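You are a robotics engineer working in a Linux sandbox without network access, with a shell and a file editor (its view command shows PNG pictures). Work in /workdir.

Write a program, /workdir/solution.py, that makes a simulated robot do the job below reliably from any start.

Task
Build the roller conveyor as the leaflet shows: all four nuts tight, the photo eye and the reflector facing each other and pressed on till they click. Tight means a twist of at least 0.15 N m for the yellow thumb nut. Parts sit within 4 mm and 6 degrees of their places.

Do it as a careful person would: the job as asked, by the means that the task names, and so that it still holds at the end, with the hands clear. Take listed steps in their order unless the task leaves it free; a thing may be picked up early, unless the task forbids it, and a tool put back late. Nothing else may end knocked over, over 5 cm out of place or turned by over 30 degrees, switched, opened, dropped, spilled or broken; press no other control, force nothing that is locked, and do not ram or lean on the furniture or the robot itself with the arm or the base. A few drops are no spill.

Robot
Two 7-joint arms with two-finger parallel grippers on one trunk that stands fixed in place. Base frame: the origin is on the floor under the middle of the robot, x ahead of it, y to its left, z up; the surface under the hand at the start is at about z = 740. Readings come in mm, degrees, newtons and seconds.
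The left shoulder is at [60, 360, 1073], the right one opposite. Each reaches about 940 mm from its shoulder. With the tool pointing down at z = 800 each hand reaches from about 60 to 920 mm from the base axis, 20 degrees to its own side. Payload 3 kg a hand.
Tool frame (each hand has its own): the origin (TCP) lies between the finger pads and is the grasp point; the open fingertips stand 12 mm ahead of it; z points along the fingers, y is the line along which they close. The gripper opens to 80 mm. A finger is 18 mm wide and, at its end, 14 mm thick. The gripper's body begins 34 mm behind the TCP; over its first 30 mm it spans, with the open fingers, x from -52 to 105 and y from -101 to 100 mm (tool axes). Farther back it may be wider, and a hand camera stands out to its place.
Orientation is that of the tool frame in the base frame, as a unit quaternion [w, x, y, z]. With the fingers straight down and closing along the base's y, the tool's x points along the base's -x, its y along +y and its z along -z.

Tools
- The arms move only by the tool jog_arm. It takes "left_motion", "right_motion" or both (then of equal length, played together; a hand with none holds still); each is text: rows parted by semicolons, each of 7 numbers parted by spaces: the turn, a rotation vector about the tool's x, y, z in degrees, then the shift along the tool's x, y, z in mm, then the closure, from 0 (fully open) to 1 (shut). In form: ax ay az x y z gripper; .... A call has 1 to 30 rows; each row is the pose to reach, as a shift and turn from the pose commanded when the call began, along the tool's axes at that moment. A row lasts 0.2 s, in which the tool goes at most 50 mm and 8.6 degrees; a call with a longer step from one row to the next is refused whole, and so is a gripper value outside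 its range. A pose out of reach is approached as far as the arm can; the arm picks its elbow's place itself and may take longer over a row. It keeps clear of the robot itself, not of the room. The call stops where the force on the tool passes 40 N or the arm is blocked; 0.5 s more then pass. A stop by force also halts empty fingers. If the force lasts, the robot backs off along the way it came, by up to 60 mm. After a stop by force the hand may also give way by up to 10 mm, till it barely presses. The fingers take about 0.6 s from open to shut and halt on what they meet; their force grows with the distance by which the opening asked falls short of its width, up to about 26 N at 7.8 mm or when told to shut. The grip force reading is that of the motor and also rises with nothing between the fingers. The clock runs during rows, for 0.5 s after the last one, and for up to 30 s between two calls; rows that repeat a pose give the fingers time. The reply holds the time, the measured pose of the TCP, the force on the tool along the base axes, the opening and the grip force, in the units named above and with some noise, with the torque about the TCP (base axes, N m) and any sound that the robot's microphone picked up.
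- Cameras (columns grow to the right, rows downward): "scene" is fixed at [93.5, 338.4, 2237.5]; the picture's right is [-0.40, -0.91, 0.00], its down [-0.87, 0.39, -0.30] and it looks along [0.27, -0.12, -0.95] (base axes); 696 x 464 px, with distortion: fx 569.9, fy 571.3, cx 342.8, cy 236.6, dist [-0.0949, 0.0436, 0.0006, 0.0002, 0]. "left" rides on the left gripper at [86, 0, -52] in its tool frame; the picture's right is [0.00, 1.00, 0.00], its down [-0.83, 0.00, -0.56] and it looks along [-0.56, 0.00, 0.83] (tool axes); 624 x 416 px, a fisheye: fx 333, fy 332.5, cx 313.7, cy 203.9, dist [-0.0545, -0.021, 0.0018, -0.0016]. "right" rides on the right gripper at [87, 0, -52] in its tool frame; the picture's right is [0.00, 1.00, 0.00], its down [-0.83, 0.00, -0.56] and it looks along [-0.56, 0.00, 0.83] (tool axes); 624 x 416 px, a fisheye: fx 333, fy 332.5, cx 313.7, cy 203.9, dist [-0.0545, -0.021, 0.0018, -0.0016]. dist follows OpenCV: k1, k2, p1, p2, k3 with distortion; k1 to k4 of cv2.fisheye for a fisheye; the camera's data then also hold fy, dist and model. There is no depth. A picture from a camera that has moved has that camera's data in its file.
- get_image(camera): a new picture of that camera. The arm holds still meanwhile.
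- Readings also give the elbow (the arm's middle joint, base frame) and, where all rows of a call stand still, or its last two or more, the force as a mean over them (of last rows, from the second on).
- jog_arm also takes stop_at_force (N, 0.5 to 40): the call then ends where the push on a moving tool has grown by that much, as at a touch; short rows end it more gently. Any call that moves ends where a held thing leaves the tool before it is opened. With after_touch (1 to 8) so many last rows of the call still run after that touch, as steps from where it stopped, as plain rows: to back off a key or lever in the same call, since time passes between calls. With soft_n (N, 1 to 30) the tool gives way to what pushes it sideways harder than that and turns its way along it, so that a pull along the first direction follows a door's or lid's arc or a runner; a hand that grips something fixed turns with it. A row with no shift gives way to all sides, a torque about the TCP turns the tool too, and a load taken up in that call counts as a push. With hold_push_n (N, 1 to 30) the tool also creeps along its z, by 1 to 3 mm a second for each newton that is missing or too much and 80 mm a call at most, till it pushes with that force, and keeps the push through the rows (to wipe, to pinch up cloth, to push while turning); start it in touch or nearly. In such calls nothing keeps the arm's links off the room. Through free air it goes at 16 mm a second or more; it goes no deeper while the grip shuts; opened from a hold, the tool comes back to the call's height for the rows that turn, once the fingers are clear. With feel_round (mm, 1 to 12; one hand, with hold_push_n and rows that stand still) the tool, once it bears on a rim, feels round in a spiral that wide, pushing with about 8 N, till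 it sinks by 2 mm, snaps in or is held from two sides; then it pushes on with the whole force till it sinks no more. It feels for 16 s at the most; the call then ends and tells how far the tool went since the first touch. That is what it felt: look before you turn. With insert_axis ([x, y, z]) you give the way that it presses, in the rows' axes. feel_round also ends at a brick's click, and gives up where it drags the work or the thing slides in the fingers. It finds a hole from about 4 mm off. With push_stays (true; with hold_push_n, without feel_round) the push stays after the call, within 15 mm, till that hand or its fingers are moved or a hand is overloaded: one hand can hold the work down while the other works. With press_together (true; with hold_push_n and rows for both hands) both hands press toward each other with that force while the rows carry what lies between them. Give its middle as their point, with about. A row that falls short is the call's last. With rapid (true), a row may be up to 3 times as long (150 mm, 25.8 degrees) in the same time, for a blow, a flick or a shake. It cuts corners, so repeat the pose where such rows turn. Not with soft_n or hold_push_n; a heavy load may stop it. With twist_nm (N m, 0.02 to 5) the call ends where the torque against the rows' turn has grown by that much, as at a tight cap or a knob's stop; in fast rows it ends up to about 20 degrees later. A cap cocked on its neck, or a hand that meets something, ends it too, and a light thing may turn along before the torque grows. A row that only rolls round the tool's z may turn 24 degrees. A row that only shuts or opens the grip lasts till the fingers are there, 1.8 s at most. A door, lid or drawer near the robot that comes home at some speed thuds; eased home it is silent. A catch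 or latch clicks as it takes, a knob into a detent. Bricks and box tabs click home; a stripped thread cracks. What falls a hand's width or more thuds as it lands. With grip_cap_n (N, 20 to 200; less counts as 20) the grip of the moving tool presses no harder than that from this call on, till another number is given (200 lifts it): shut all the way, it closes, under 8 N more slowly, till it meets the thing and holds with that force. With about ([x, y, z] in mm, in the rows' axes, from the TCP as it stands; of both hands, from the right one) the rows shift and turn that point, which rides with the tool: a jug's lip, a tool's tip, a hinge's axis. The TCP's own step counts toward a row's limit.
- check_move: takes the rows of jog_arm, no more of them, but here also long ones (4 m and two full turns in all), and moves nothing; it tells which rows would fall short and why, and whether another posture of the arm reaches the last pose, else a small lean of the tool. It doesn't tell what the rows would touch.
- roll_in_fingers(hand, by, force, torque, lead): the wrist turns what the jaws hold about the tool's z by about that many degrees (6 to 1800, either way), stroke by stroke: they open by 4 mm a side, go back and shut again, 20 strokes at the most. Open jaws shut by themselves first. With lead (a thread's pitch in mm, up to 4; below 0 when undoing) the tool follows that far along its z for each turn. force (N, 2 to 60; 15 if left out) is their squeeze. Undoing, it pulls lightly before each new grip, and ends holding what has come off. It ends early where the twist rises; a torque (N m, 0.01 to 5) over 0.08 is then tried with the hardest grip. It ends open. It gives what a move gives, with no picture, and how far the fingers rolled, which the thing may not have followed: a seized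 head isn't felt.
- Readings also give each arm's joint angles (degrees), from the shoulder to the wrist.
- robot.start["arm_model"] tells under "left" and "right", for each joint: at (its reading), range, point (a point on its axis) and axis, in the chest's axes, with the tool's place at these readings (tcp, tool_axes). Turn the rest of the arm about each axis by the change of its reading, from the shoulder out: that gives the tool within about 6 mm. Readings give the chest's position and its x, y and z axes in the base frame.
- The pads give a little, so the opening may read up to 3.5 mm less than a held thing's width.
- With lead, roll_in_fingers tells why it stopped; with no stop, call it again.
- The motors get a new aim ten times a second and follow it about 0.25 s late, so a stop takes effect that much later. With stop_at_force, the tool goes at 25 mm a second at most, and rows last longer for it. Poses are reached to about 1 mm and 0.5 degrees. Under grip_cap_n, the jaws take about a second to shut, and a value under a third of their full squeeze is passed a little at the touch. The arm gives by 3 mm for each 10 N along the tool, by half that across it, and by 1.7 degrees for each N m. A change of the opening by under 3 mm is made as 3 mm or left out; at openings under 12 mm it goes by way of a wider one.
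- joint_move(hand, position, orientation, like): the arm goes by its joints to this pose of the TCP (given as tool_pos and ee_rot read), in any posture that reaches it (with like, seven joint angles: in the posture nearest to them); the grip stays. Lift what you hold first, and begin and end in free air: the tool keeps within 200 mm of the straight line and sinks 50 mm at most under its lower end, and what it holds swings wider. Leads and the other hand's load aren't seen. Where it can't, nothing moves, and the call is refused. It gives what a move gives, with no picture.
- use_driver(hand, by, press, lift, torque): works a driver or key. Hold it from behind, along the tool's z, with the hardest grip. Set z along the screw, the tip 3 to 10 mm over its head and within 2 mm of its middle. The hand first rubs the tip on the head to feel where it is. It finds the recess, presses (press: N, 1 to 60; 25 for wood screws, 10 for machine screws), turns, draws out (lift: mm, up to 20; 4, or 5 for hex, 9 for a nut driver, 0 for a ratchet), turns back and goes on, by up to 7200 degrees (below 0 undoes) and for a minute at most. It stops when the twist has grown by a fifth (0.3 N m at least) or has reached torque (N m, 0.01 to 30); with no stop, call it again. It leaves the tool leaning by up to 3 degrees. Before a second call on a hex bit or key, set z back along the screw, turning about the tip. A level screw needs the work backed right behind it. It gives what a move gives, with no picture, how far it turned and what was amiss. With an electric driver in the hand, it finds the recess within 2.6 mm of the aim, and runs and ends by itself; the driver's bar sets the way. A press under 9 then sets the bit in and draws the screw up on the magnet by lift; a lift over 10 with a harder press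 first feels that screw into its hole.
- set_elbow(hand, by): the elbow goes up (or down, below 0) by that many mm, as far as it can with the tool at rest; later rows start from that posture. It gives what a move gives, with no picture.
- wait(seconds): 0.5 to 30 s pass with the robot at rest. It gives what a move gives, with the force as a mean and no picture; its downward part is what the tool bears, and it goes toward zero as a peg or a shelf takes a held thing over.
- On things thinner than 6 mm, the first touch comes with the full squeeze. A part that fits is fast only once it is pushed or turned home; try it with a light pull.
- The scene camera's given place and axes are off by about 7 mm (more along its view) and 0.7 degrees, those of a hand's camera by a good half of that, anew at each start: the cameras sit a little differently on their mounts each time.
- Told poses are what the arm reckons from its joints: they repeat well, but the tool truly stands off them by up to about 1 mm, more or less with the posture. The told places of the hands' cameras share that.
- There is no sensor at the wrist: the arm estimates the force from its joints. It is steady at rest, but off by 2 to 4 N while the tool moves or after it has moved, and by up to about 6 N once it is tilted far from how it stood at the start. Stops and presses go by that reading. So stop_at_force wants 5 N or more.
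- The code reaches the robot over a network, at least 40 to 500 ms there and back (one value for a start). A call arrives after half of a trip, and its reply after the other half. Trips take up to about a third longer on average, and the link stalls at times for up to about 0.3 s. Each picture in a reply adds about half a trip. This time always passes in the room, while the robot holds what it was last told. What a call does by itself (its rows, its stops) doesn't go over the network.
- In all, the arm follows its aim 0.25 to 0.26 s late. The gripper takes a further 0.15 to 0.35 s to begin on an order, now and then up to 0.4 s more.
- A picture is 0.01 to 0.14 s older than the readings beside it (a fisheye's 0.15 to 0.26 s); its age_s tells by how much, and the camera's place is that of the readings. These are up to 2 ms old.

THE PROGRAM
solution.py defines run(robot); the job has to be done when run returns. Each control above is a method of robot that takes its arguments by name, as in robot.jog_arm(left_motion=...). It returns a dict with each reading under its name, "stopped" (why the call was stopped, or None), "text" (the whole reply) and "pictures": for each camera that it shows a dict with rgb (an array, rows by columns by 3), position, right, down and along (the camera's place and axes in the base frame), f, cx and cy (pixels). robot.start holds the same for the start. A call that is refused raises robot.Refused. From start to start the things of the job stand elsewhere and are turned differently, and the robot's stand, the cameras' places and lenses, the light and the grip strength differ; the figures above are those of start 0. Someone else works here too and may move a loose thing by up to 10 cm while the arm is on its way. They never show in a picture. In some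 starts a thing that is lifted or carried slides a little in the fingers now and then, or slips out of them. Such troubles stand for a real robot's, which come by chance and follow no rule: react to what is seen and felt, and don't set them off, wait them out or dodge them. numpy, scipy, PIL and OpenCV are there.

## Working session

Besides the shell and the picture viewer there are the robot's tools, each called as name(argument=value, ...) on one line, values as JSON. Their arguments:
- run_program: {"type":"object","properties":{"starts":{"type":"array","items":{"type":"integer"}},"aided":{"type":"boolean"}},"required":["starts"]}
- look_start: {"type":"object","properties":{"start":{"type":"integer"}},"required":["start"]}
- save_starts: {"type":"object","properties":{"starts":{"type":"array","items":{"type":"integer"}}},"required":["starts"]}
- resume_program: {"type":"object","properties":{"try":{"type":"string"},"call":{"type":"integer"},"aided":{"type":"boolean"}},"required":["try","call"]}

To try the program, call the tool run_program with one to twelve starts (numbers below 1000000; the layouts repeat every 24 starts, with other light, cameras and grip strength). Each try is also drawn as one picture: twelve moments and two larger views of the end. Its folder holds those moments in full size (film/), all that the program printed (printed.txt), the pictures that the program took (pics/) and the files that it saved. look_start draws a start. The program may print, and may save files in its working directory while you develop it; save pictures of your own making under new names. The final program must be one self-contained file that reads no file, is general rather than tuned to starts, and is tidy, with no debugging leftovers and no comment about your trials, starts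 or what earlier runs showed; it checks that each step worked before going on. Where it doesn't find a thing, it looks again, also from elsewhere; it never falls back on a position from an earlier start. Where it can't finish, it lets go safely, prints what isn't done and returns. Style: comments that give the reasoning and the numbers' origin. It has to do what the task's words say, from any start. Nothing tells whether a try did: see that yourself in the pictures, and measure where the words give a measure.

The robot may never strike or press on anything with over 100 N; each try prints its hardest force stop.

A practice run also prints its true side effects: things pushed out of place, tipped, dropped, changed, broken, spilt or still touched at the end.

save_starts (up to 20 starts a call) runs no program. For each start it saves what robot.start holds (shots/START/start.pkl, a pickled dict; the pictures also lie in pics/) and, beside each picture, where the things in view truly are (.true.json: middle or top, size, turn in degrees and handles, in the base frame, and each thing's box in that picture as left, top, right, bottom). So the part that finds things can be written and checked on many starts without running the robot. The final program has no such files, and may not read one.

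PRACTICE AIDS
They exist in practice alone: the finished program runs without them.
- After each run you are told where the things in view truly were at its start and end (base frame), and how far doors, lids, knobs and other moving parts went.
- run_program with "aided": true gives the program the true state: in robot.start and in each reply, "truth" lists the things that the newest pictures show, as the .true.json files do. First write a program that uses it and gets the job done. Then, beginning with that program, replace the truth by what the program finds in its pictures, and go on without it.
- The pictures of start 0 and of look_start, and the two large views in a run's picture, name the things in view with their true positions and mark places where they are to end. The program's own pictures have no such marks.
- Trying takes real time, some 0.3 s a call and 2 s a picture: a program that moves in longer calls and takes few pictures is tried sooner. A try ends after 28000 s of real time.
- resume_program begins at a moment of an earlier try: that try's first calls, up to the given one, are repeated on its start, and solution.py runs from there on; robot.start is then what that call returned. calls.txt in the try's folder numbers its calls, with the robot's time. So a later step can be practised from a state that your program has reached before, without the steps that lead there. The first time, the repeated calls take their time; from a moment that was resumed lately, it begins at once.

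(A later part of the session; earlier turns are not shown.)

```bash
cd /workdir; cat src/70_lookout.py src/55_search.py
```

```text
class Lookout:
    """Keeps the site up to date by the hand cameras."""

    def __init__(self, site, arms, planner, pilot):
        self.site, self.arms, self.planner, self.pilot = site, arms, planner, pilot
        self.dice = np.random.default_rng(0)

    def look_from(self, arm, place, yaw, pitch):
        """A picture with the hand at this place, or as much nearer to its shoulder as its reach asks."""
        back = unit((arm.kin.shoulder - place) * (1, 1, 0))
        poses = np.array([pose(place + d * back, hand_down(yaw, pitch)) for d in range(0, 161, 20)])
        self.pilot.travel(arm, poses[np.argmax(self.planner.effort(arm, poses) < 4)])
        return arm.look()

    def look_at(self, point, earlier=(), distance=270.0, facing=Z):
        """A picture of a point from as near the direction `facing` as may be, and unlike the earlier ones."""
        site, choices = self.site, []
        turns = np.array([pose(R=hand_down(yaw, pitch) @ rot(X, side))
                          for yaw in range(-150, 181, 30) for pitch in (-27, -14, 0, 14) for side in (-16, 0, 16)])
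        sight = rot(Y, -27) @ Z             # the clear middle of the picture, between its rim and the fingers
        toward = -turns[:, :3, :3] @ sight
        cost = (np.degrees(np.arccos(np.clip(toward @ facing, -1, 1))) / 20) ** 2
        for view in earlier:
            cost += 12 * np.exp(-(norm(toward - unit(view.eye - point)) / 0.3) ** 2)
        around = point + 15 * np.array([X, -X, Y, -Y]) + 10 * Z
        screens = (site.frame + site.tall + all_boxes(site.mounted)).near(point, distance)
        cost += [10 * screens.hide(point + distance * d, around).mean() for d in toward]
        for arm in self.arms:
            poses = pose(point) @ turns @ pose(-arm.mount[:3, 3] - distance * sight)
            free = np.flatnonzero(hand_boxes(80).clearance(poses, site.obstacles(), 30.0) > 25) if not arm.load else []
            # Turning the hand and calling on the other arm take time.
            way = norm(poses[free, :3, 0] - arm.T[:3, 0]) / 3 + (apart(arm.T, PARK[arm.side])[0] < 10)
            choices += zip(cost[free] + way + self.planner.effort(arm, poses[free]), poses[free], [arm] * len(free))
        cost, T, arm = min(choices, key=lambda choice: choice[0], default=(np.inf, None, None))
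        if not np.isfinite(cost):
            return []
        self.pilot.travel(arm, T)
        if arm.width < 70:
            arm.fingers(80)
        return [arm.look()]

    def take_bearings(self):
        """Finds the frame, the bench and the leaflet, sets the cameras right, and reads the leaflet."""
        site, views = self.site, []
        self.pilot.park(*self.arms)
        site.plate = self.find_frame()
        site.tall = Boxes([box((160, 500), (-500, 500), (-PLATE_LEVEL, 255))]).moved(site.plate)
        x, y, _ = site.plate[:3, 3]
        for arm, side in zip(self.arms, (1, -1)):
            self.calibrate(arm, side)
            views += [self.look_from(arm, *spot) for spot in (((x - 70, y, 970), 0, -3), ((x + 70, y + 300 * side, 1090), 0, -8),
                                                             ((390, y + 300 * side, 1080), 0, -25))]
        site.frame = frame_boxes().moved(site.plate)
        self.measure_bench(views)
        for place in ((0, 0), (-60, 150), (-60, -150)):
            leaflet = find_leaflet(Chart(views, site.plate, BENCH, (60, 340), (-420, 420), site.frame), views, site.frame)
            if leaflet is not None:
                break
            views.append(self.look_from(self.arms[int(place[1] < 0)], (x + place[0], y + place[1], 1050), 0, 0))
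        else:
            raise Setback("the leaflet was not found")
        site.tall = leaflet_boxes(leaflet)
        panel, tries = apply(leaflet, (-20, -135, 47)), []
        for _ in range(4):
            tries += self.look_at(panel, tries, 260, unit(Z - 0.7 * leaflet[:3, 0]))
            reading = tries and read_leaflet(tries[-1], leaflet)
            if reading:
                site.steps = leaflet_steps(*reading)
                return
        raise Setback("the leaflet could not be read")

    def find_frame(self):
        for place in ((620, 0), (480, 0), (560, 250), (560, -250)):
            plate, score = find_plate(self.look_from(self.arms[int(place[1] < 0)], (*place, 1080), 0, -18))
            if score > 0.3:
                return pose(plate[:3, 3], rot(Z, heading(plate[:3, 0])))
        raise Setback("the frame was not found")

    def calibrate(self, arm, side):
        """Sights the plate from five turns of the hand: it seems to wander by the camera's error on its mount."""
        site, views, seen = self.site, [], []
        for ahead, yaw, pitch in ((20, 0, -22), (-40, -70, 0), (-40, 0, 0), (-40, 70, 0), (-112, 0, 18),
                                  (-20, -35, -12), (-20, 35, -12), (-70, 0, 8)):
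            view = self.look_from(arm, (site.plate[0, 3] + ahead, site.plate[1, 3] + 20 * side, 945), yaw, pitch)
            plate, score = find_plate(view)
            views.append(view)
            if score > 0.3 and apart(plate, site.plate)[0] < 25:
                seen.append((view.T, plate))
            if len(seen) >= 4 and len(views) >= 5:
                break
        else:
            raise Setback(f"the {arm.side} camera does not show the plate")
        for _ in range(2):
            plate, error = fit_mount(seen)
            arm.mount = arm.mount @ error
            for view in views:
                view.T = view.T @ error
            seen = [(view.T, T) for view in views for T in [register(view, plate)[0]] if T is not None] or seen
        arm.neutral = camera_shade(views, plate)
        if arm is self.arms[0]:
            site.plate = pose((*plate[:2, 3], BENCH + PLATE_LEVEL), plate[:3, :3])
        offset = site.plate[:3, 3] - plate[:3, 3]
        arm.bias, arm.T, arm.aim = arm.bias + offset, shifted(arm.T, offset), shifted(arm.aim, offset)

    def measure_bench(self, views):
        """The blue top's outline. Walls rise behind it and on its right; on its left stands another bench."""
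        site = self.site
        chart = Chart(views, site.plate, BENCH, (-450, 560), (-760, 760), site.frame)
        blue = ndimage.binary_opening(chart.shows(BENCH_BLUE) > 0.2, iterations=3)
        (near, far), (right, left) = (axis[blue.sum(k) > 40][[0, -1]] for axis, k in ((chart.xs, 1), (chart.ys, 0)))
        site.bench = chart.frame @ pose(((near + far) / 2, (right + left) / 2, 0)), np.array([far - near, left - right, 0]) / 2
        site.walls = Boxes([box((far - 12, far + 200), (right, left), (0, 1200)),
                            box((near - 600, far), (right - 200, right + 12), (0, 1200)),
                            box((near, far), (left + 70, left + 200), (0, 250))]).moved(chart.frame)

    def take_stock(self, shift=(0, 0)):
        """Goes over the whole bench in strips, and adds the things that are not yet known."""
        site, views = self.site, []
        T, half = site.bench
        for strip, y in enumerate(np.linspace(half[1] - 125, 125 - half[1], 5)):
            for x in np.arange(110 - half[0], half[0] - 100, 215)[::(-1) ** strip]:
                point = apply(T, (x + shift[0], y + shift[1], 10))
                while site.tall.gap(point) < 25:            # draw back into the lane before the leaflet
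                    point = point - 15 * T[:3, 0]
                views += self.look_at(point)
        self.add_things(views, T[:3, 3], half)

    def add_things(self, views, middle, half, level=13):
        """Searches the pictures for the missing things, at a level over the bench and within half sizes of a middle."""
        site = self.site
        x, y, _ = apply(inv(site.plate), middle)
        screens = site.frame + site.tall + all_boxes(site.mounted)
        chart = Chart(views, site.plate, BENCH + level, (x - half[0], x + half[0]), (y - half[1], y + half[1]), screens)
        for kind in [kind for kind, count in site.missing().items() if count]:
            parts = all_boxes(t for t in site.loose if t.kind is not TRAY)
            taken = parts + all_boxes(t for t in site.mounted if t.kind is kind)
            for spot in likely_spots(chart, kind, taken, 2 * site.missing()[kind] + 4):
                if site.missing()[kind] and site.has_room(kind, shifted(spot, -5 * Z)):
                    self.admit(kind, spot, views, screens + parts if kind is TRAY else screens)

    def admit(self, kind, spot, views, screens):
        """Notes the thing that shows at a spot. A faint or slanted find has to show well in closer pictures too."""
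        T, score = self.identify(kind, spot, views, screens)
        if 0.55 < score < 0.72 or score > 0.55 and self.site.lost and laid_flat(kind, T) is None:
            closer = []
            for _ in range(3 if self.site.lost else 2):
                closer += self.look_at(T[:3, 3], best_views(views, T[:3, 3], screens, 1) + closer, 230)
            T, score = self.identify(kind, level_frame(T), closer, screens)
        if score > 0.7:
            self.site.note(Thing(kind, T))

    def identify(self, kind, spot, views, screens):
        """The pose that a thing of this kind has at a spot, among those in which it can lie, and its score."""
        site = self.site
        T, score = recognise(kind, spot, views, screens)
        if not site.has_room(kind, T) or kind.shape.boxes.clearance(T[None], site.frame)[0] < -6:
            score = 0.0
        if score < 0.8 and any(thing.kind is kind for thing in site.lost):
            fallen, merit = recognise_fallen(kind, spot, views, screens)
            # It has to rest on something. With its freedom this fit also finds more where there is nothing.
            if abs(kind.shape.boxes.clearance(fallen[None], site.things() + GROUND)[0] + 1) < 6 and merit - 0.06 > score:
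                return fallen, merit - 0.06
        return T, score

    def search(self):
        """Looks for the things that have gone: from above their last places, from round about, and on the frame."""
        site = self.site
        for thing in [thing for thing in site.lost if not thing.sought]:
            thing.sought, views = True, []
            for reach, angle in ((0, 0), (0, 0), (130, 0), (130, 90), (130, 180), (130, 270)):
                point = np.r_[thing.T[:2, 3], BENCH + 10] + rot(Z, angle) @ X * reach
                if thing in site.lost and site.inset(point) > -40:
                    views += self.look_at(point, views if not reach else ())
                    if len(views) > 1:
                        self.add_things(views, thing.T[:3, 3], (300, 300))
            if thing in site.lost and site.frame.gap(thing.T[:3, 3]) < 250:
                views = [view for y in (120, 40, -40, -120) for view in self.look_at(apply(site.plate, (0, y, BAR_TOP)))]
                for level in (85, 55, 25) if views else ():     # on the rollers, among them, and under them
                    self.add_things(views, site.plate[:3, 3], (130, 210), level)

    def refresh(self, views, spot, reach):
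        """Fits anew the loose things round a spot, and strikes off those that are gone or have plainly moved."""
        site = self.site
        for thing in [t for t in site.loose if t.boxes().gap(spot) < reach and not any(t is arm.load for arm in self.arms)]:
            kind, screens = thing.kind, site.things(thing, *(t for t in site.loose if t.kind is TRAY))
            if kind.shape.exposure(views[-1], thing.T, screens) < 0.35:
                continue
            shows = kind.shape.likeness(views[-1:], thing.T, screens, shaded=True) > 0.5
            T, score = settle_on(kind, thing.T, views, screens, 2.0, 0.4)
            if score < 0.72 or len(views) > 1 and not shows:
                T, score = settle_on(kind, thing.T, views[-1:], screens, 6.0, 0.4)
            if score > 0.62 and apart(T, thing.T)[0] < 8:
                thing.T = T
            elif kind is not TRAY and (score > 0.62 or not shows):
                site.strike_off(thing)

    def review(self, spot):
        """Checks the things round a spot where something unforeseen has happened."""
        views = self.look_at(np.r_[spot[:2], BENCH + 10])
        if views:
            self.refresh(views, spot, 170)

    def sight_load(self, arm, view):
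        """Fits the held thing, if it shows. The pads centre and square it, but between them it may slide or turn."""
        near, far = (fit(arm.load.kind.shape, view.tool @ arm.grip, [view], [slide, 0.4, slide, 0.2, turn, 0.3],
                         view.tool[:3, :3], trust=0.6) for slide, turn in ((0.8, 0.7), (4, 6)))
        T, score = far if far[1] > near[1] + 0.05 else near
        if score > 0.55:
            arm.grip = inv(view.tool) @ T
        return score > 0.55

    def sight_frame(self, view, otherwise):
        """The frame as it stands to the hand in this posture, with the arm's own error in it."""
        plate, _ = register(view, self.site.plate)
        return plate if plate is not None and apart(plate, self.site.plate)[0] < 5 else otherwise

    def sight_seat(self, thing, views):
        """Where a part that should be in its seat truly lies, and how well it shows there."""
        kind, screens = thing.kind, self.site.things(thing)
        doubt = [2, 2, 2, 0 if kind in ROLLERS else 2, 3, 0 if kind is NUT else 3]
        return fit(kind.shape, thing.T, views, doubt, thing.T[:3, :3], screens, 0.3)

    def check_seat(self, thing, views):
        """Whether a mounted part sits within the task's 4 mm and 6 degrees, less the doubt of a picture.

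        If it doesn't seem so even from two more sides, it counts as loose again."""
        site, spot = self.site, thing.T[:3, 3]
        for _ in range(3):
            T, score = self.sight_seat(thing, views)
            shift, turn = apart(T, thing.T)
            if score > 0.6 and shift < 3 and turn < 4:
                return True
            if len(views) < 3:
                views = views + self.look_at(spot, views, 220)
        site.mounted.remove(thing)
        site.loose.append(thing)
        thing.T = T
        if score < 0.6:
            site.strike_off(thing)
        return False
class Chart:
    """The pictures laid over one another on a level, in the frame's axes, to search for outlines in."""
    STEP = 2.0

    def __init__(self, views, plate, level, xs, ys, screens):
        self.xs, self.ys = np.arange(*xs, self.STEP), np.arange(*ys, self.STEP)
        self.frame = pose((*plate[:2, 3], level), plate[:3, :3])
        points = sheet(self.frame, self.xs, self.ys)
        self.layers = []
        for view in views:
            toward = view.eye - points
            # A steep, near view shows a thing best and displaces its top least.
            weight = view.sees(points, screens) * (toward[..., 2] / norm(toward)) ** 6 * (400 / toward[..., 2]) ** 2
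            self.layers.append((view, view.project(points), weight.astype(np.float32)))
        self.weight = sum(layer[2] for layer in self.layers)

    def shows(self, *colours):
        """From 1 where one of the colours shows to -1 where none does; 0 where nothing was seen."""
        total = sum(weight * view.sample(np.minimum(sum(view.tint[c] for c in colours), 1), uv)
                    for view, uv, weight in self.layers)
        return (2 * total - self.weight) / (self.weight + 1e-3)

    def peaks(self, image, stencil, reach, yaws, count, least):
        """The poses at which stencil(x, y) fits the image best, with their scores."""
        grid = np.arange(-reach, reach + 1, self.STEP)
        best, turn = np.full(image.shape, -9, np.float32), np.zeros(image.shape)
        for yaw in yaws:
            kernel = stencil(*(sheet(np.eye(4), grid, grid) @ rot(Z, yaw)).transpose(2, 0, 1)[:2])
            score = cv2.filter2D(image, -1, kernel.astype(np.float32), borderType=cv2.BORDER_CONSTANT)
            turn[score > best] = yaw
            best = np.maximum(best, score)
        tops = np.argwhere((best == ndimage.maximum_filter(best, 9)) & (best > least))
        tops = sorted(map(tuple, tops), key=lambda k: -best[k])[:count]
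        return [self.frame @ pose((self.xs[i], self.ys[j], 0), rot(Z, turn[i, j])) for i, j in tops]


def patch(length, width):
    """A stencil for a patch of this size that stands apart; a perfect fit scores 1."""
    def stencil(x, y):
        out = np.maximum(np.abs(x) - length / 2, np.abs(y) - width / 2)
        inside, around = out < -1, (out > 3) & (out < 9)
        return 0.65 * inside / inside.sum() - 0.35 * around / around.sum()
    return stencil


def best_views(views, point, screens, count=3):
    def merit(view):
        toward = view.eye - point
        around = point + 14 * np.array([X, -X, Y, -Y, Z])
        return view.sees(around, screens).mean() ** 3 * (toward[2] / norm(toward)) ** 2 / norm(toward)
    ranked = sorted(((merit(view), i) for i, view in enumerate(views)), reverse=True)
    return [views[i] for m, i in ranked[:count] if m > 0.08 * ranked[0][0]]


def laid_flat(kind, T, slope=0.045):
    """The pose T set squarely on the bench or on a tray, or None if it leans or lies at another height."""
    up = max((T[:3, :3] @ rest[2] for rest in kind.rests), key=lambda up: up[2])
    for level in (BENCH, BENCH + 8):
        flat = kind.lying(rot(np.cross(up, Z), np.degrees(1)) @ T[:3, :3], *T[:2, 3], level)
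        if norm(up[:2]) < slope and abs(flat[2, 3] - T[2, 3]) < 3:
            return flat
    return None


def settled(kind, T):
    """How a thing comes to lie that is let go at the pose T."""
    flat = laid_flat(kind, unspun(kind, T), 0.3)
    return T if flat is None else flat


def unspun(kind, T):
    """A nut looks the same in any turn about its axis: this picks the one with its y level, as its grips assume."""
    return T @ pose(R=rot(Z, heading(-T[2, :3]))) if kind is NUT else T


def settle_on(kind, T, views, screens, doubt=4.0, trust=0.0):
    """Fits a loose thing near the pose T. Returns its pose and how well it shows there (0 to 1)."""
    axes = level_frame(T)[:3, :3]
    spin = 0 if kind is NUT and abs(T[2, 2]) > 0.9 else min(25 * doubt / np.abs(kind.corners).max(), 12)
    flat = laid_flat(kind, T)
    # Height and tilt show only in two views or more. A roller often has an end on a tray.
    if flat is None or kind in ROLLERS and len(views) > 1:
        free = 3 if len(views) > 1 else 0.5
        T, score = fit(kind.shape, T, views, [doubt, doubt, free, 0 if kind in ROLLERS else free, free, spin], axes, screens, trust)
        flat = laid_flat(kind, T)
        if flat is None:
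            return T, score
    return fit(kind.shape, flat, views, [doubt, doubt, 0.3, 0, 0, spin], axes, screens, trust)


def recognise(kind, spot, views, screens):
    """The best pose of this kind of thing at a spot that the chart suggests, and its score."""
    views = best_views(views, spot[:3, 3], screens)
    if not views:
        return spot, 0.0
    yaws = range(0, 360, 20) if kind in SENSORS else (0, 180) if kind is STOP else (0,)
    levels = (BENCH, BENCH + 8) if kind in ROLLERS else (BENCH,)
    guesses = [kind.lying(spot[:3, :3] @ rot(Z, yaw) @ rest, *spot[:2, 3], level)
               for rest in kind.rests for yaw in yaws for level in levels]
    if len(guesses) > 8:
        guesses = sorted(guesses, key=lambda T: -kind.shape.likeness(views[:2], T, screens, alone=True))[:8]
    fits = [settle_on(kind, T, views, screens) for T in guesses]
    return max(fits, key=lambda f: f[1] + 0.02 * (abs(f[0][2] @ np.r_[kind.rests[0][2], 0]) > 0.9))


def recognise_fallen(kind, spot, views, screens):
    """The same for a thing that may have fallen onto others, and so may lie at any height and slant."""
    views = best_views(views, spot[:3, 3], screens)
    if len(views) < 2:
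        return spot, 0.0
    # Its middle is near that of the space in which all views show its colour.
    grid = np.stack(np.meshgrid(*[np.arange(-36, 37, 3.0)] * 3), -1)
    votes = np.prod([view.sample(view.tint[kind.colour], view.project(spot[:3, 3] + grid)) for view in views], 0)
    middle = spot[:3, 3] + np.average(grid, (0, 1, 2), votes * np.exp(-(norm(grid) / 30) ** 2) + 1e-9)
    dice, length = np.random.default_rng(0), np.ptp(kind.corners[:, 0])
    if length < 80:
        turns = Rotation.random(400, dice).as_matrix()
    else:       # the chart has told which way a long thing points, and one end is at most 40 mm over the other
        turns = [spot[:3, :3] @ rot(Y, np.degrees(slope / length)) @ R @ rest
                 for slope in range(-40, 41, 10) for R in END_FOR_END for rest in kind.rests]
    guesses = sorted((pose(middle, R) for R in turns), key=lambda T: -kind.shape.likeness(views, T, screens, alone=True))
    fits, turn = [], min(800 / length, 15)
    for T in guesses[:12]:
        for share in (1, 0.4):
            doubt = share * np.array([5, 5, 6, 0 if kind in ROLLERS else 15, turn, 0 if kind is NUT else turn])
            T, score = fit(kind.shape, T, views, doubt, T[:3, :3], screens)
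        fits.append((unspun(kind, T), score))
    return max(fits, key=lambda f: f[1])


def likely_spots(chart, kind, taken, count):
    """Where the chart shows a patch of this kind's size and colour, apart from the boxes that are taken."""
    length, width = np.abs(kind.rests[0] @ np.ptp(kind.corners, axis=0))[:2]
    length = 88 if kind is STOP or kind in ROLLERS else length      # without pins and tabs
    yaws = (0,) if kind is NUT else np.arange(0, 180, min(500 / length, 15))
    image, points = chart.shows(kind.colour), sheet(chart.frame, chart.xs, chart.ys)
    for B, half in taken.items:
        covered = (np.abs((points - B[:3, 3]) @ B[:3, :3]) < half + 3 + 20 * np.abs(B[2, :3])).all(-1)
        image[covered] = 0 if kind is TRAY else -0.3                # a tray may go on under the things
    return chart.peaks(image, patch(length, width), 2 * int(np.hypot(length, width) / 4) + 12, yaws, count, 0.3)


LEAFLET = Shape(block((0, 2), (-210.5, 210.5), (0, 297), WHITE))        # an A3 sheet, leaning back 28 degrees


def find_leaflet(chart, views, screens):
    """The leaflet's pose, by its lower edge: white behind it, and bench before it and beside it."""
    def stencil(x, y):
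        inside = (np.abs(y) < 208) & (x > 1) & (x < 14)
        around = ((np.abs(y) < 208) & (x < -1) & (x > -9)) | ((np.abs(np.abs(y) - 228) < 14) & (np.abs(x) < 14))
        return 0.5 * inside / inside.sum() - 0.5 * around / around.sum()

    fits = [fit(LEAFLET, pose((*spot[:2, 3], BENCH), spot[:3, :3] @ rot(Y, LEAFLET_LEAN)), views,
                [3, 6, 0, 0, 0.3, 1.2], screens=screens, trust=1)
            for spot in chart.peaks(chart.shows(WHITE, GREY), stencil, 246, np.arange(-35, 36, 1.0), 2, 0.4)]
    T, score = max(fits, key=lambda f: f[1], default=(None, 0))
    return T if score > 0.7 else None


def read_leaflet(view, leaflet):
    """From the panel FROM ABOVE: the slots of the blue rollers, and the side (x) of the reflector's post.

    The panel draws the frame at 0.345 of its size, and its four yellow nuts serve as marks."""
    def on_panel(x, y, shift):
        drawn = np.stack(np.broadcast_arrays(0, 0.345 * y - 135.2, 0.345 * x + 46.7), -1)
        return apply(leaflet, drawn + shift)

    def colour_at(image, points):
        return view.sample(image, view.project(points)) * view.sees(points)

    shifts = np.array(list(product([0], np.arange(-12, 12.1, 0.5), np.arange(-8, 8.1, 0.5))))
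    nuts = np.array([(x + a, y + b) for x in (-BAR_X, BAR_X) for y in STUD_Y for a, b in ((7, 0), (-7, 0), (0, 7), (0, -7))])
    shade = shades(view.rgb) - view.neutral
    blueness = shade[..., 1] - shade[..., 0]
    marks = -colour_at(blueness, on_panel(*nuts.T, shifts[:, None])).clip(-1, 0).reshape(-1, 4, 4).mean(2)
    k = marks.sum(1).argmax()
    slots = colour_at(blueness, on_panel(np.arange(-30, 31, 5.0), SLOT_Y[:, None], shifts[k])).mean(1)
    posts = colour_at(blueness, on_panel(np.array([[-POST_X], [POST_X]]), POST_Y + np.arange(-6, 7, 3.0), shifts[k])).mean(1)
    order = np.argsort(-slots)
    if marks[k].min() < 0.25 or slots[order[1]] - slots[order[2]] < 0.25 or abs(posts[0] - posts[1]) < 0.3:
        return None
    return sorted(order[:2]), 1 if posts[1] < posts[0] else -1
```

```bash
cd /workdir; cat src/60_planner.py
```

```text
PARK = {"left": pose((380, 420, 1100), hand_down(0, -10)), "right": pose((380, -370, 1100), hand_down(0, -10))}
GROUND = Boxes([box((-2000, 2000), (-2000, 2000), (BENCH - 200, BENCH))])
COLUMNS = Boxes(box((-100, 150), (y - 90, y + 90), (BENCH, 1160)) for y in (-360, 360))      # under the shoulders
FINGER_PLAY = 6.0       # the least by which the fingers open wider than a part that they come down on


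class Site:
    """What is known of the bench and the things on it."""

    def __init__(self):
        self.plate = self.bench = self.steps = None
        self.loose, self.mounted = [], []
        # Until they are found, the frame counts as a layer all over the bench and the leaflet as its far part.
        self.frame = Boxes([box((0, 1200), (-900, 900), (BENCH, 860))])
        self.tall = Boxes([box((780, 1200), (-900, 900), (BENCH, 1005))])
        self.walls = Boxes()
        self.lost = []          # things that have gone from their places
        self.doubts = []        # spots round which things may not lie as they are noted

    def things(self, *but):
        return self.frame + self.tall + all_boxes(t for t in self.loose + self.mounted if t not in but)

    def obstacles(self, *but):
        return self.things(*but) + self.walls + COLUMNS

    def around(self, arm, below=15):
        """What an arm's links may meet: the tall things, and the other arm where it waits, with some room below."""
        other = PARK["right" if arm.side == "left" else "left"]
        return self.tall + self.walls + Boxes([box((-330, 115), (-110, 110), (-below, 330))]).moved(pose(other[:3, 3]))

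    def inset(self, points):
        """How far points lie within the bench's edges."""
        T, half = self.bench
        return (half - np.abs(apply(inv(T), points)))[..., :2].min(-1)

    def strike_off(self, thing):
        self.loose.remove(thing)
        self.lost.append(thing)
        thing.sought = False

    def note(self, thing):
        """Adds a find. If one of its kind has gone, this is taken to be that one, with its failures."""
        lost = [other for other in self.lost if other.kind is thing.kind]
        if lost:
            former = min(lost, key=lambda other: apart(other.T, thing.T)[0])
            self.lost.remove(former)
            thing.misses = former.misses
        self.loose.append(thing)

    def has_room(self, kind, T):
        """Whether a thing can have its middle there: on the bench, and not within another thing."""
        others = all_boxes(t for t in self.loose + self.mounted if (t.kind is TRAY) == (kind is TRAY))
        return self.inset(T[:3, 3]) > 0 and (others + self.tall).gap(T[:3, 3]) > 4

    def empty_seats(self):
        """In working order: the sort of part, its seat, and all the seats of that step."""
        return [(kind, seat, seats) for kind, seats in self.steps for seat in seats
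                if not any(apart(thing.T, self.plate @ seat)[0] < 1 for thing in self.mounted)]

    def missing(self):
        return {kind: kind.count - sum(t.kind is kind for t in self.loose + self.mounted) for kind in PARTS + (TRAY,)}


Carry = namedtuple("Carry", "cost thing arm width take target")     # take: the hand's pose; target: the part's
Handover = namedtuple("Handover", "cost thing arm width take hands")
Push = namedtuple("Push", "cost thing arm start stroke")


class Planner:
    """Chooses grips and pushes. Everything stands on the bench, so a free pose is free from above too."""

    def __init__(self, site, arms):
        self.site, self.arms = site, arms
        self.dice = np.random.default_rng(0)

    def effort(self, arm, poses):
        """A cost for the arm's posture at each pose; infinite where it doesn't reach or has no room."""
        costs = np.full(len(poses), np.inf)
        wrist = poses[:, :3, 3] - 207 * poses[:, :3, 2] - arm.kin.shoulder
        # With the elbow folded the wrist stays 315 mm from the shoulder, and it has to pass there as it rises.
        near = np.flatnonzero((norm(wrist) < 830) & (norm(np.maximum(wrist, (-1e3, -1e3, 0))) > 315))
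        if len(near):
            q, reached = arm.kin.solve(poses[near])
            # An arm that worked under the other one could not rise from there.
            costs[near] = np.where(reached & (arm.kin.gap(q, self.site.around(arm, 360)) > 10), arm.kin.strain(q), np.inf)
        return costs

    def holds(self, kind, T, obstacles, usable=True, least=1.5, seated=False):
        """For each arm and each of the kind's grips: the cost of holding a part at the pose T, and the hand's pose."""
        H = T @ kind.twins[:, None] @ kind.grips
        cost = np.where((lean(H) < 62) & usable, kind.costs + (lean(H) / 45) ** 2, np.inf)
        own = kind.shape.boxes.moved(T) + GROUND
        for width in set(kind.widths):
            mine = np.isfinite(cost) & (kind.widths == width)
            # The seats leave little room by design, but there the hand's place is known best.
            hand = hand_boxes(width + (2 if seated else FINGER_PLAY))
            room = hand.clearance(H[mine], obstacles, 8.0)
            free = room > (0.5 if seated else least)
            free[free] = hand.clearance(H[mine][free], own, 2.0) > (0.5 if seated else 1.4)
            cost[mine] += np.where(free, (0.5 if seated else 3) * (1 - room / 8) ** 2, np.inf)
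        some, grips, result = np.isfinite(cost), np.arange(len(kind.grips)), {}
        for arm in self.arms:
            total = cost.copy()
            total[some] += self.effort(arm, H[some])
            result[arm] = total.min(0), H[total.argmin(0), grips]
        return result

    def seat_holds(self, kind, seat):
        return self.holds(kind, self.site.plate @ seat, self.site.obstacles(), kind.mounts, seated=True)

    def bench_holds(self, kind, R, usable=True):
        """Like seat_holds, for setting a part down in the turn R somewhere on the open bench."""
        H = kind.lying(R) @ kind.twins[:, None] @ kind.grips
        clear = np.any([hand_boxes(30).clearance(poses, GROUND, 2.0) > 1.4 for poses in H], 0) & usable
        return {arm: (np.where(clear, kind.costs + 5, np.inf), H[0]) for arm in self.arms}

    def takes(self, thing, T, obstacles):
        return self.holds(thing.kind, T, obstacles, least=1.5 + min(thing.misses, 4))

    def link(self, thing, takes, puts):
        """The cheapest way to take a thing and put it down with one arm in one grip, or None."""
        costs = np.array([takes[arm][0] + puts[arm][0] - thing.kind.costs for arm in self.arms])
        a, k = self.choose(costs, thing)
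        if not np.isfinite(costs[a, k]):
            return None
        take, put = takes[self.arms[a]][1][k], puts[self.arms[a]][1][k]
        return Carry(costs[a, k] + thing.misses, thing, self.arms[a], thing.kind.widths[k], take, put @ inv(take) @ thing.T)

    def choose(self, costs, thing):
        """The cheapest arm and way; after failures partly by chance, so that the same is not tried for ever."""
        luck = self.dice.random(costs.shape) + self.dice.random((len(costs), 1))
        return np.unravel_index((costs + max(thing.misses - 1, 0) * luck).argmin(), costs.shape)

    def worth(self, thing, T, obstacles, seat=None):
        """The cost of taking a thing at the pose T, and of mounting it: 5 more if that needs a change of grip."""
        takes = self.takes(thing, T, obstacles)
        taking = min(costs.min() for costs, _ in takes.values())
        direct = self.link(thing, takes, seat) if seat else None
        return min(direct.cost if direct else np.inf, taking + (5 if seat else 0))

    def free_places(self, kind, obstacles, away_from=None, rests=None):
        """Spot by spot, the best first: the poses in which a part could lie there on the open bench."""
        site = self.site
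        spots = sheet(pose((*site.plate[:2, 3], BENCH + 5), site.plate[:3, :3]),
                      np.arange(-300, 301, 15.0), np.arange(-510, 511, 15.0)).reshape(-1, 3)
        spots = spots[(site.inset(spots) > 45) & (away_from.boxes().gap(spots) > 150 if away_from else True)]
        room = np.minimum(obstacles.gap(spots), site.inset(spots) - 10)
        # Open ground is best, and near the frame both arms reach.
        merit = np.where(room > 32, np.minimum(room, 75) / 25 - norm(spots - site.plate[:3, 3]) / 200, -np.inf)
        yaws = range(0, 360 if kind in SENSORS or rests else 30 if kind is NUT else 180, 30)
        rests = rests or (kind.rests[:2] + [UPRIGHT] if kind in SENSORS else kind.rests[:1])
        while np.isfinite(merit).any():
            spot = spots[merit.argmax()]
            merit[norm(spots - spot) < 60] = -np.inf
            poses = np.array([kind.lying(site.plate[:3, :3] @ rot(Z, yaw) @ rest, *spot[:2]) for rest, yaw in product(rests, yaws)])
            free = kind.shape.boxes.clearance(poses, obstacles) > 15
            if away_from:
                free &= kind.shape.boxes.clearance(poses, away_from.boxes(), 141.0) > 140
            yield [T for T in poses[free] if site.inset(apply(T, kind.corners)).min() > 25]

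    def set_aside(self, thing, seat=None, away_from=None, rests=None):
        """Carries a thing to a free spot: one from which it can be mounted, or one out of another's way."""
        kind, obstacles = thing.kind, self.site.obstacles(thing)
        takes = self.takes(thing, thing.T, obstacles)
        usable = np.isfinite(np.minimum(*(costs for costs, _ in takes.values())))
        best = None
        for tried, poses in zip(range(14 * usable.any()), self.free_places(kind, obstacles, away_from, rests)):
            if best and best.cost < 4 + tried:
                break
            for T in poses:
                carry = self.link(thing, takes, self.holds(kind, T, obstacles, usable, 4.0))
                if not carry or (best and carry.cost > best.cost):
                    continue
                onward = self.link(thing, self.holds(kind, settled(kind, T), obstacles, least=5.0), seat) if seat else None
                if onward or not seat:
                    best = cheapest([best, carry._replace(cost=carry.cost + (onward.cost if onward else 0))])
        return best

    def turn_over(self, thing, seat):
        """A move for a thing that lies so that no single change of grip would do."""
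        kind, up = thing.kind, thing.T[2, 2]
        if kind in SENSORS:     # once it stands, any post is in reach
            return self.set_aside(thing, self.bench_holds(kind, UPRIGHT, kind.mounts))
        # Low over the bench the hand can turn through 75 degrees; a nut drops through the last 15 by itself.
        if kind is NUT and up < -0.5:
            return self.set_aside(thing, self.bench_holds(kind, rot(Y, 15)), rests=[rot(Y, 105)])
        if kind is NUT and up < 0.9:
            return self.set_aside(thing, seat, rests=[rot(Y, 15)])
        if kind in (RAIL, STOP) and abs(up) < 0.5:
            # No grip allows a quarter turn about its length, so it goes from hand to hand.
            return cheapest(Handover(costs[k] + cost, thing, arm, kind.widths[k], H[k], hands)
                            for arm, (costs, H) in self.takes(thing, thing.T, self.site.obstacles(thing)).items()
                            for k in np.flatnonzero(np.isfinite(costs)) for cost, hands in self.meetings(arm, kind, k))
        return None

    def meetings(self, giver, kind, k):
        """Ways to pass on a part held in its grip k: a cost, and the poses of both hands, each leaning to its side."""
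        arms = sorted(self.arms, key=lambda arm: arm is not giver)
        seconds = inv(kind.grips[k]) @ (kind.twins[:, None] @ kind.grips[lean(kind.grips) < 1]).reshape(-1, 4, 4)
        seconds = seconds[hand_boxes(kind.widths[0] + 14).clearance(seconds, hand_boxes(kind.widths[k] + 12)) > 1]
        for yaw, roll, second in product((0, -20, 20), (-45, 45), seconds):
            first = pose((self.site.plate[0, 3] - 130, 0, 960), hand_down(yaw) @ rot(X, roll))
            hands = first, first @ second
            if all(lean(T) < 50 and T[1, 2] * arm.kin.shoulder[1] < 0 for arm, T in zip(arms, hands)):
                yield sum(self.effort(arm, T[None])[0] for arm, T in zip(arms, hands)) + norm(second[:3, 3]) / 50, hands

    def resting_place(self, arm):
        """A pose on the open bench into which the arm can bring its load as it holds it now."""
        thing, obstacles = arm.load, self.site.obstacles(arm.load)
        hand = hand_boxes(arm.width + FINGER_PLAY)
        for poses in self.free_places(thing.kind, obstacles):
            targets = (np.reshape(poses, (-1, 1, 4, 4)) @ thing.kind.twins).reshape(-1, 4, 4)
            hands = targets @ inv(arm.grip)
            costs = self.effort(arm, hands) + (lean(hands) / 30) ** 2
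            costs[(hand.clearance(hands, obstacles, 6.0) < 5) | (hand.clearance(hands, GROUND, 1.0) < 0.5)] = np.inf
            # After a failure some spots are passed over, as an unseen thing may lie in the best one.
            if costs.min(initial=np.inf) < 6 and self.dice.random() * (1 + thing.misses) < 1.5:
                return targets[costs.argmin()]
        return thing.T

    def pushes(self, thing, T, obstacles):
        """For each side of a part at the pose T, the pushes that are free, from the shortest to the longest."""
        kind, hand, least = thing.kind, hand_boxes(0), 1.0 + 0.5 * min(thing.misses, 3)
        lengths = np.array([12, 24, 36, 50, 65, 80, 100, 120, 145, 170, 200.0])
        own = kind.shape.boxes.moved(T) + GROUND
        for yaw in range(0, 360, 45 if kind is NUT else 90):
            D = level_frame(T) @ pose(R=rot(Z, yaw))
            way = D[:3, 0]
            # The part may graze things on its way, as it may do already where it lies.
            places = np.array([shifted(T, length * way) for length in np.r_[0, lengths]])
            room = kind.shape.boxes.clearance(places, obstacles, 1.0)
            free = (room[1:] > min(room[0], 0) - 2.5) & [self.site.inset(apply(P, kind.corners)).min() > 20 for P in places[1:]]
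            if not free[0]:
                continue
            starts, costs = pushing_poses(*(kind.bulk if kind is NUT else np.abs(D[:3, :3].T @ T[:3, :3]) @ kind.bulk).round(1))
            starts = D @ starts
            good = hand.clearance(starts, obstacles, 2.6) > least
            good[good] = hand.clearance(starts[good], own, 1.1) > 1
            good[good] = hand.clearance(shifted_all(starts[good], 3 * way), own, 0.0) > -0.5
            starts, costs = starts[good], costs[good]
            efforts = np.array([self.effort(arm, starts) for arm in self.arms])
            best = np.argsort(costs + efforts.min(0))[:40]
            starts, costs, efforts = starts[best], costs[best], efforts[:, best]
            room, side = hand.clearance(starts, obstacles, 6.0), []
            for length in lengths[:np.cumprod(free).sum()]:
                ends = shifted_all(starts, (length + 3) * way)
                room = np.minimum(room, hand.clearance(ends, obstacles, 6.0))
                efforts = np.maximum(efforts, [self.effort(arm, ends) for arm in self.arms])
                total = np.where(room > least, costs + efforts + 2 * (1 - room / 6) ** 2 + length / 80, np.inf)
                if not np.isfinite(total).any():
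                    break
                a, k = self.choose(total, thing)
                side.append(Push(total[a, k] + thing.misses, thing, self.arms[a], starts[k], (length + 3) * way))
            yield side

    def free_by_pushing(self, thing, T, obstacles, seat=None, depth=1):
        """The first of at most `depth` pushes after which the thing can be gripped, or None."""
        options = []
        for side in self.pushes(thing, T, obstacles):
            for push in side if depth == 1 else side[::-3]:
                there = shifted(T, push.stroke - 3 * unit(push.stroke))
                if depth == 1:
                    rest = self.worth(thing, there, obstacles, seat)
                else:
                    rest = (self.free_by_pushing(thing, there, obstacles, seat, depth - 1) or [np.inf])[0]
                options.append(push._replace(cost=push.cost + rest))
                if rest < 2:
                    break
        return cheapest(options)

    def next_move(self, things, seat_pose):
        """What to do next to get one of the things into the seat, and whether that move mounts it."""
        site, kind = self.site, things[0].kind
        seat = self.seat_holds(kind, seat_pose)
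        direct = cheapest(self.link(t, self.takes(t, t.T, site.obstacles(t)), seat) for t in things)
        if direct and direct.cost < 7:
            return direct, True
        move = cheapest(self.set_aside(t, seat) for t in things)
        turn = not move and not direct and cheapest(self.turn_over(t, seat) for t in things)
        if turn:
            return turn, False
        if not move or move.cost > 9:
            pushes = [self.free_by_pushing(t, t.T, site.obstacles(t), seat) for t in things]
            # A push has to bring a gain, or a thing might go to and fro.
            move = cheapest([move] + [p for p in pushes if p and p.cost < self.worth(p.thing, p.thing.T, site.obstacles(p.thing), seat)])
        if direct and (not move or direct.cost < move.cost + 3):
            return direct, True
        return move, False

    def precaution(self, kind, seats):
        """A move that frees a thing which would be much harder to get once the parts of this step are in their seats."""
        site = self.site
        parts = [t for t in site.loose if t.kind is not TRAY]
        now = site.obstacles(*parts)
        later = now + all_boxes(Thing(kind, site.plate @ S) for S in seats)
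        for thing in parts:
            trouble = self.trouble(thing, later)
            if trouble > 7 and trouble > self.trouble(thing, now) + 4:
                move = self.set_aside(thing) or self.free_by_pushing(thing, thing.T, site.obstacles(thing)) or self.make_room([thing])
                if move:
                    return move
        return None

    def trouble(self, thing, obstacles):
        """The cost of getting hold of a thing, after a push if need be."""
        cost = self.worth(thing, thing.T, obstacles)
        return cost if np.isfinite(cost) else (self.free_by_pushing(thing, thing.T, obstacles) or [np.inf])[0]

    def make_room(self, things):
        """A move for things that can be neither gripped nor pushed free as they lie."""
        site = self.site
        pairs = [(thing.boxes().clearance(np.eye(4)[None], other.boxes(), 200.0)[0], thing, other)
                 for thing in things for other in site.loose if other is not thing and other.kind is not TRAY]
        pairs = [pair[1:] for pair in sorted(pairs, key=lambda pair: pair[0]) if pair[0] < 130]
        for thing, other in pairs:
            move = np.isfinite(self.trouble(thing, site.obstacles(thing, other))) and self.set_aside(other, away_from=thing)
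            if move:
                return move
        move = None
        for thing in things:
            move = move or self.free_by_pushing(thing, thing.T, site.obstacles(thing), depth=2)
        for thing, other in pairs:
            move = move or self.set_aside(other, away_from=thing)
        for _, other in pairs:
            if not np.isfinite(self.worth(other, other.T, site.obstacles(other))):
                move = move or self.free_by_pushing(other, other.T, site.obstacles(other))
        return move


@cache
def pushing_poses(length, width, height):
    """Poses of the shut hand 3 mm behind a box of these half sizes, to push it along x, with their costs."""
    pads = np.array(list(product(np.linspace(-9, 9, 13), np.linspace(-14, 14, 15), np.linspace(-7, 12, 20))))
    slants = (0, -10, 10, -20, 20, -30, 30, -40, 40)
    poses, costs = [], []
    for yaw, sideways, forward in product(range(0, 360, 90), slants[:7], slants):
        R = rot(X, sideways) @ rot(Y, forward) @ hand_down(yaw)
        points = pads @ R.T
        # The least depth still clears the plate behind a rail; pushed higher up than it is long, a part tips.
        for depth in (d for d in (3.3, 6.5, 9.2, 17, 32) if 2 < 2 * height - d < 2 * length):
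            up = height - depth - points[:, 2].min()
            low = points[points[:, 2] + up < height]
            front = low[low[:, 0] > low[:, 0].max() - 1, 1]
            if np.ptp(front) > min(10, width):          # pushed at one point, it would turn
                poses.append(pose((-length - 3 - low[:, 0].max(), -(front.min() + front.max()) / 2, up), R))
                costs.append((sideways / 25) ** 2 + (forward / 40) ** 2 + 4 / depth)
    return np.array(poses).reshape(-1, 4, 4), np.array(costs)


def cheapest(moves):
    return min((move for move in moves if move and np.isfinite(move.cost)), key=lambda move: move.cost, default=None)


def shifted_all(poses, d):
    return pose(d) @ poses
```

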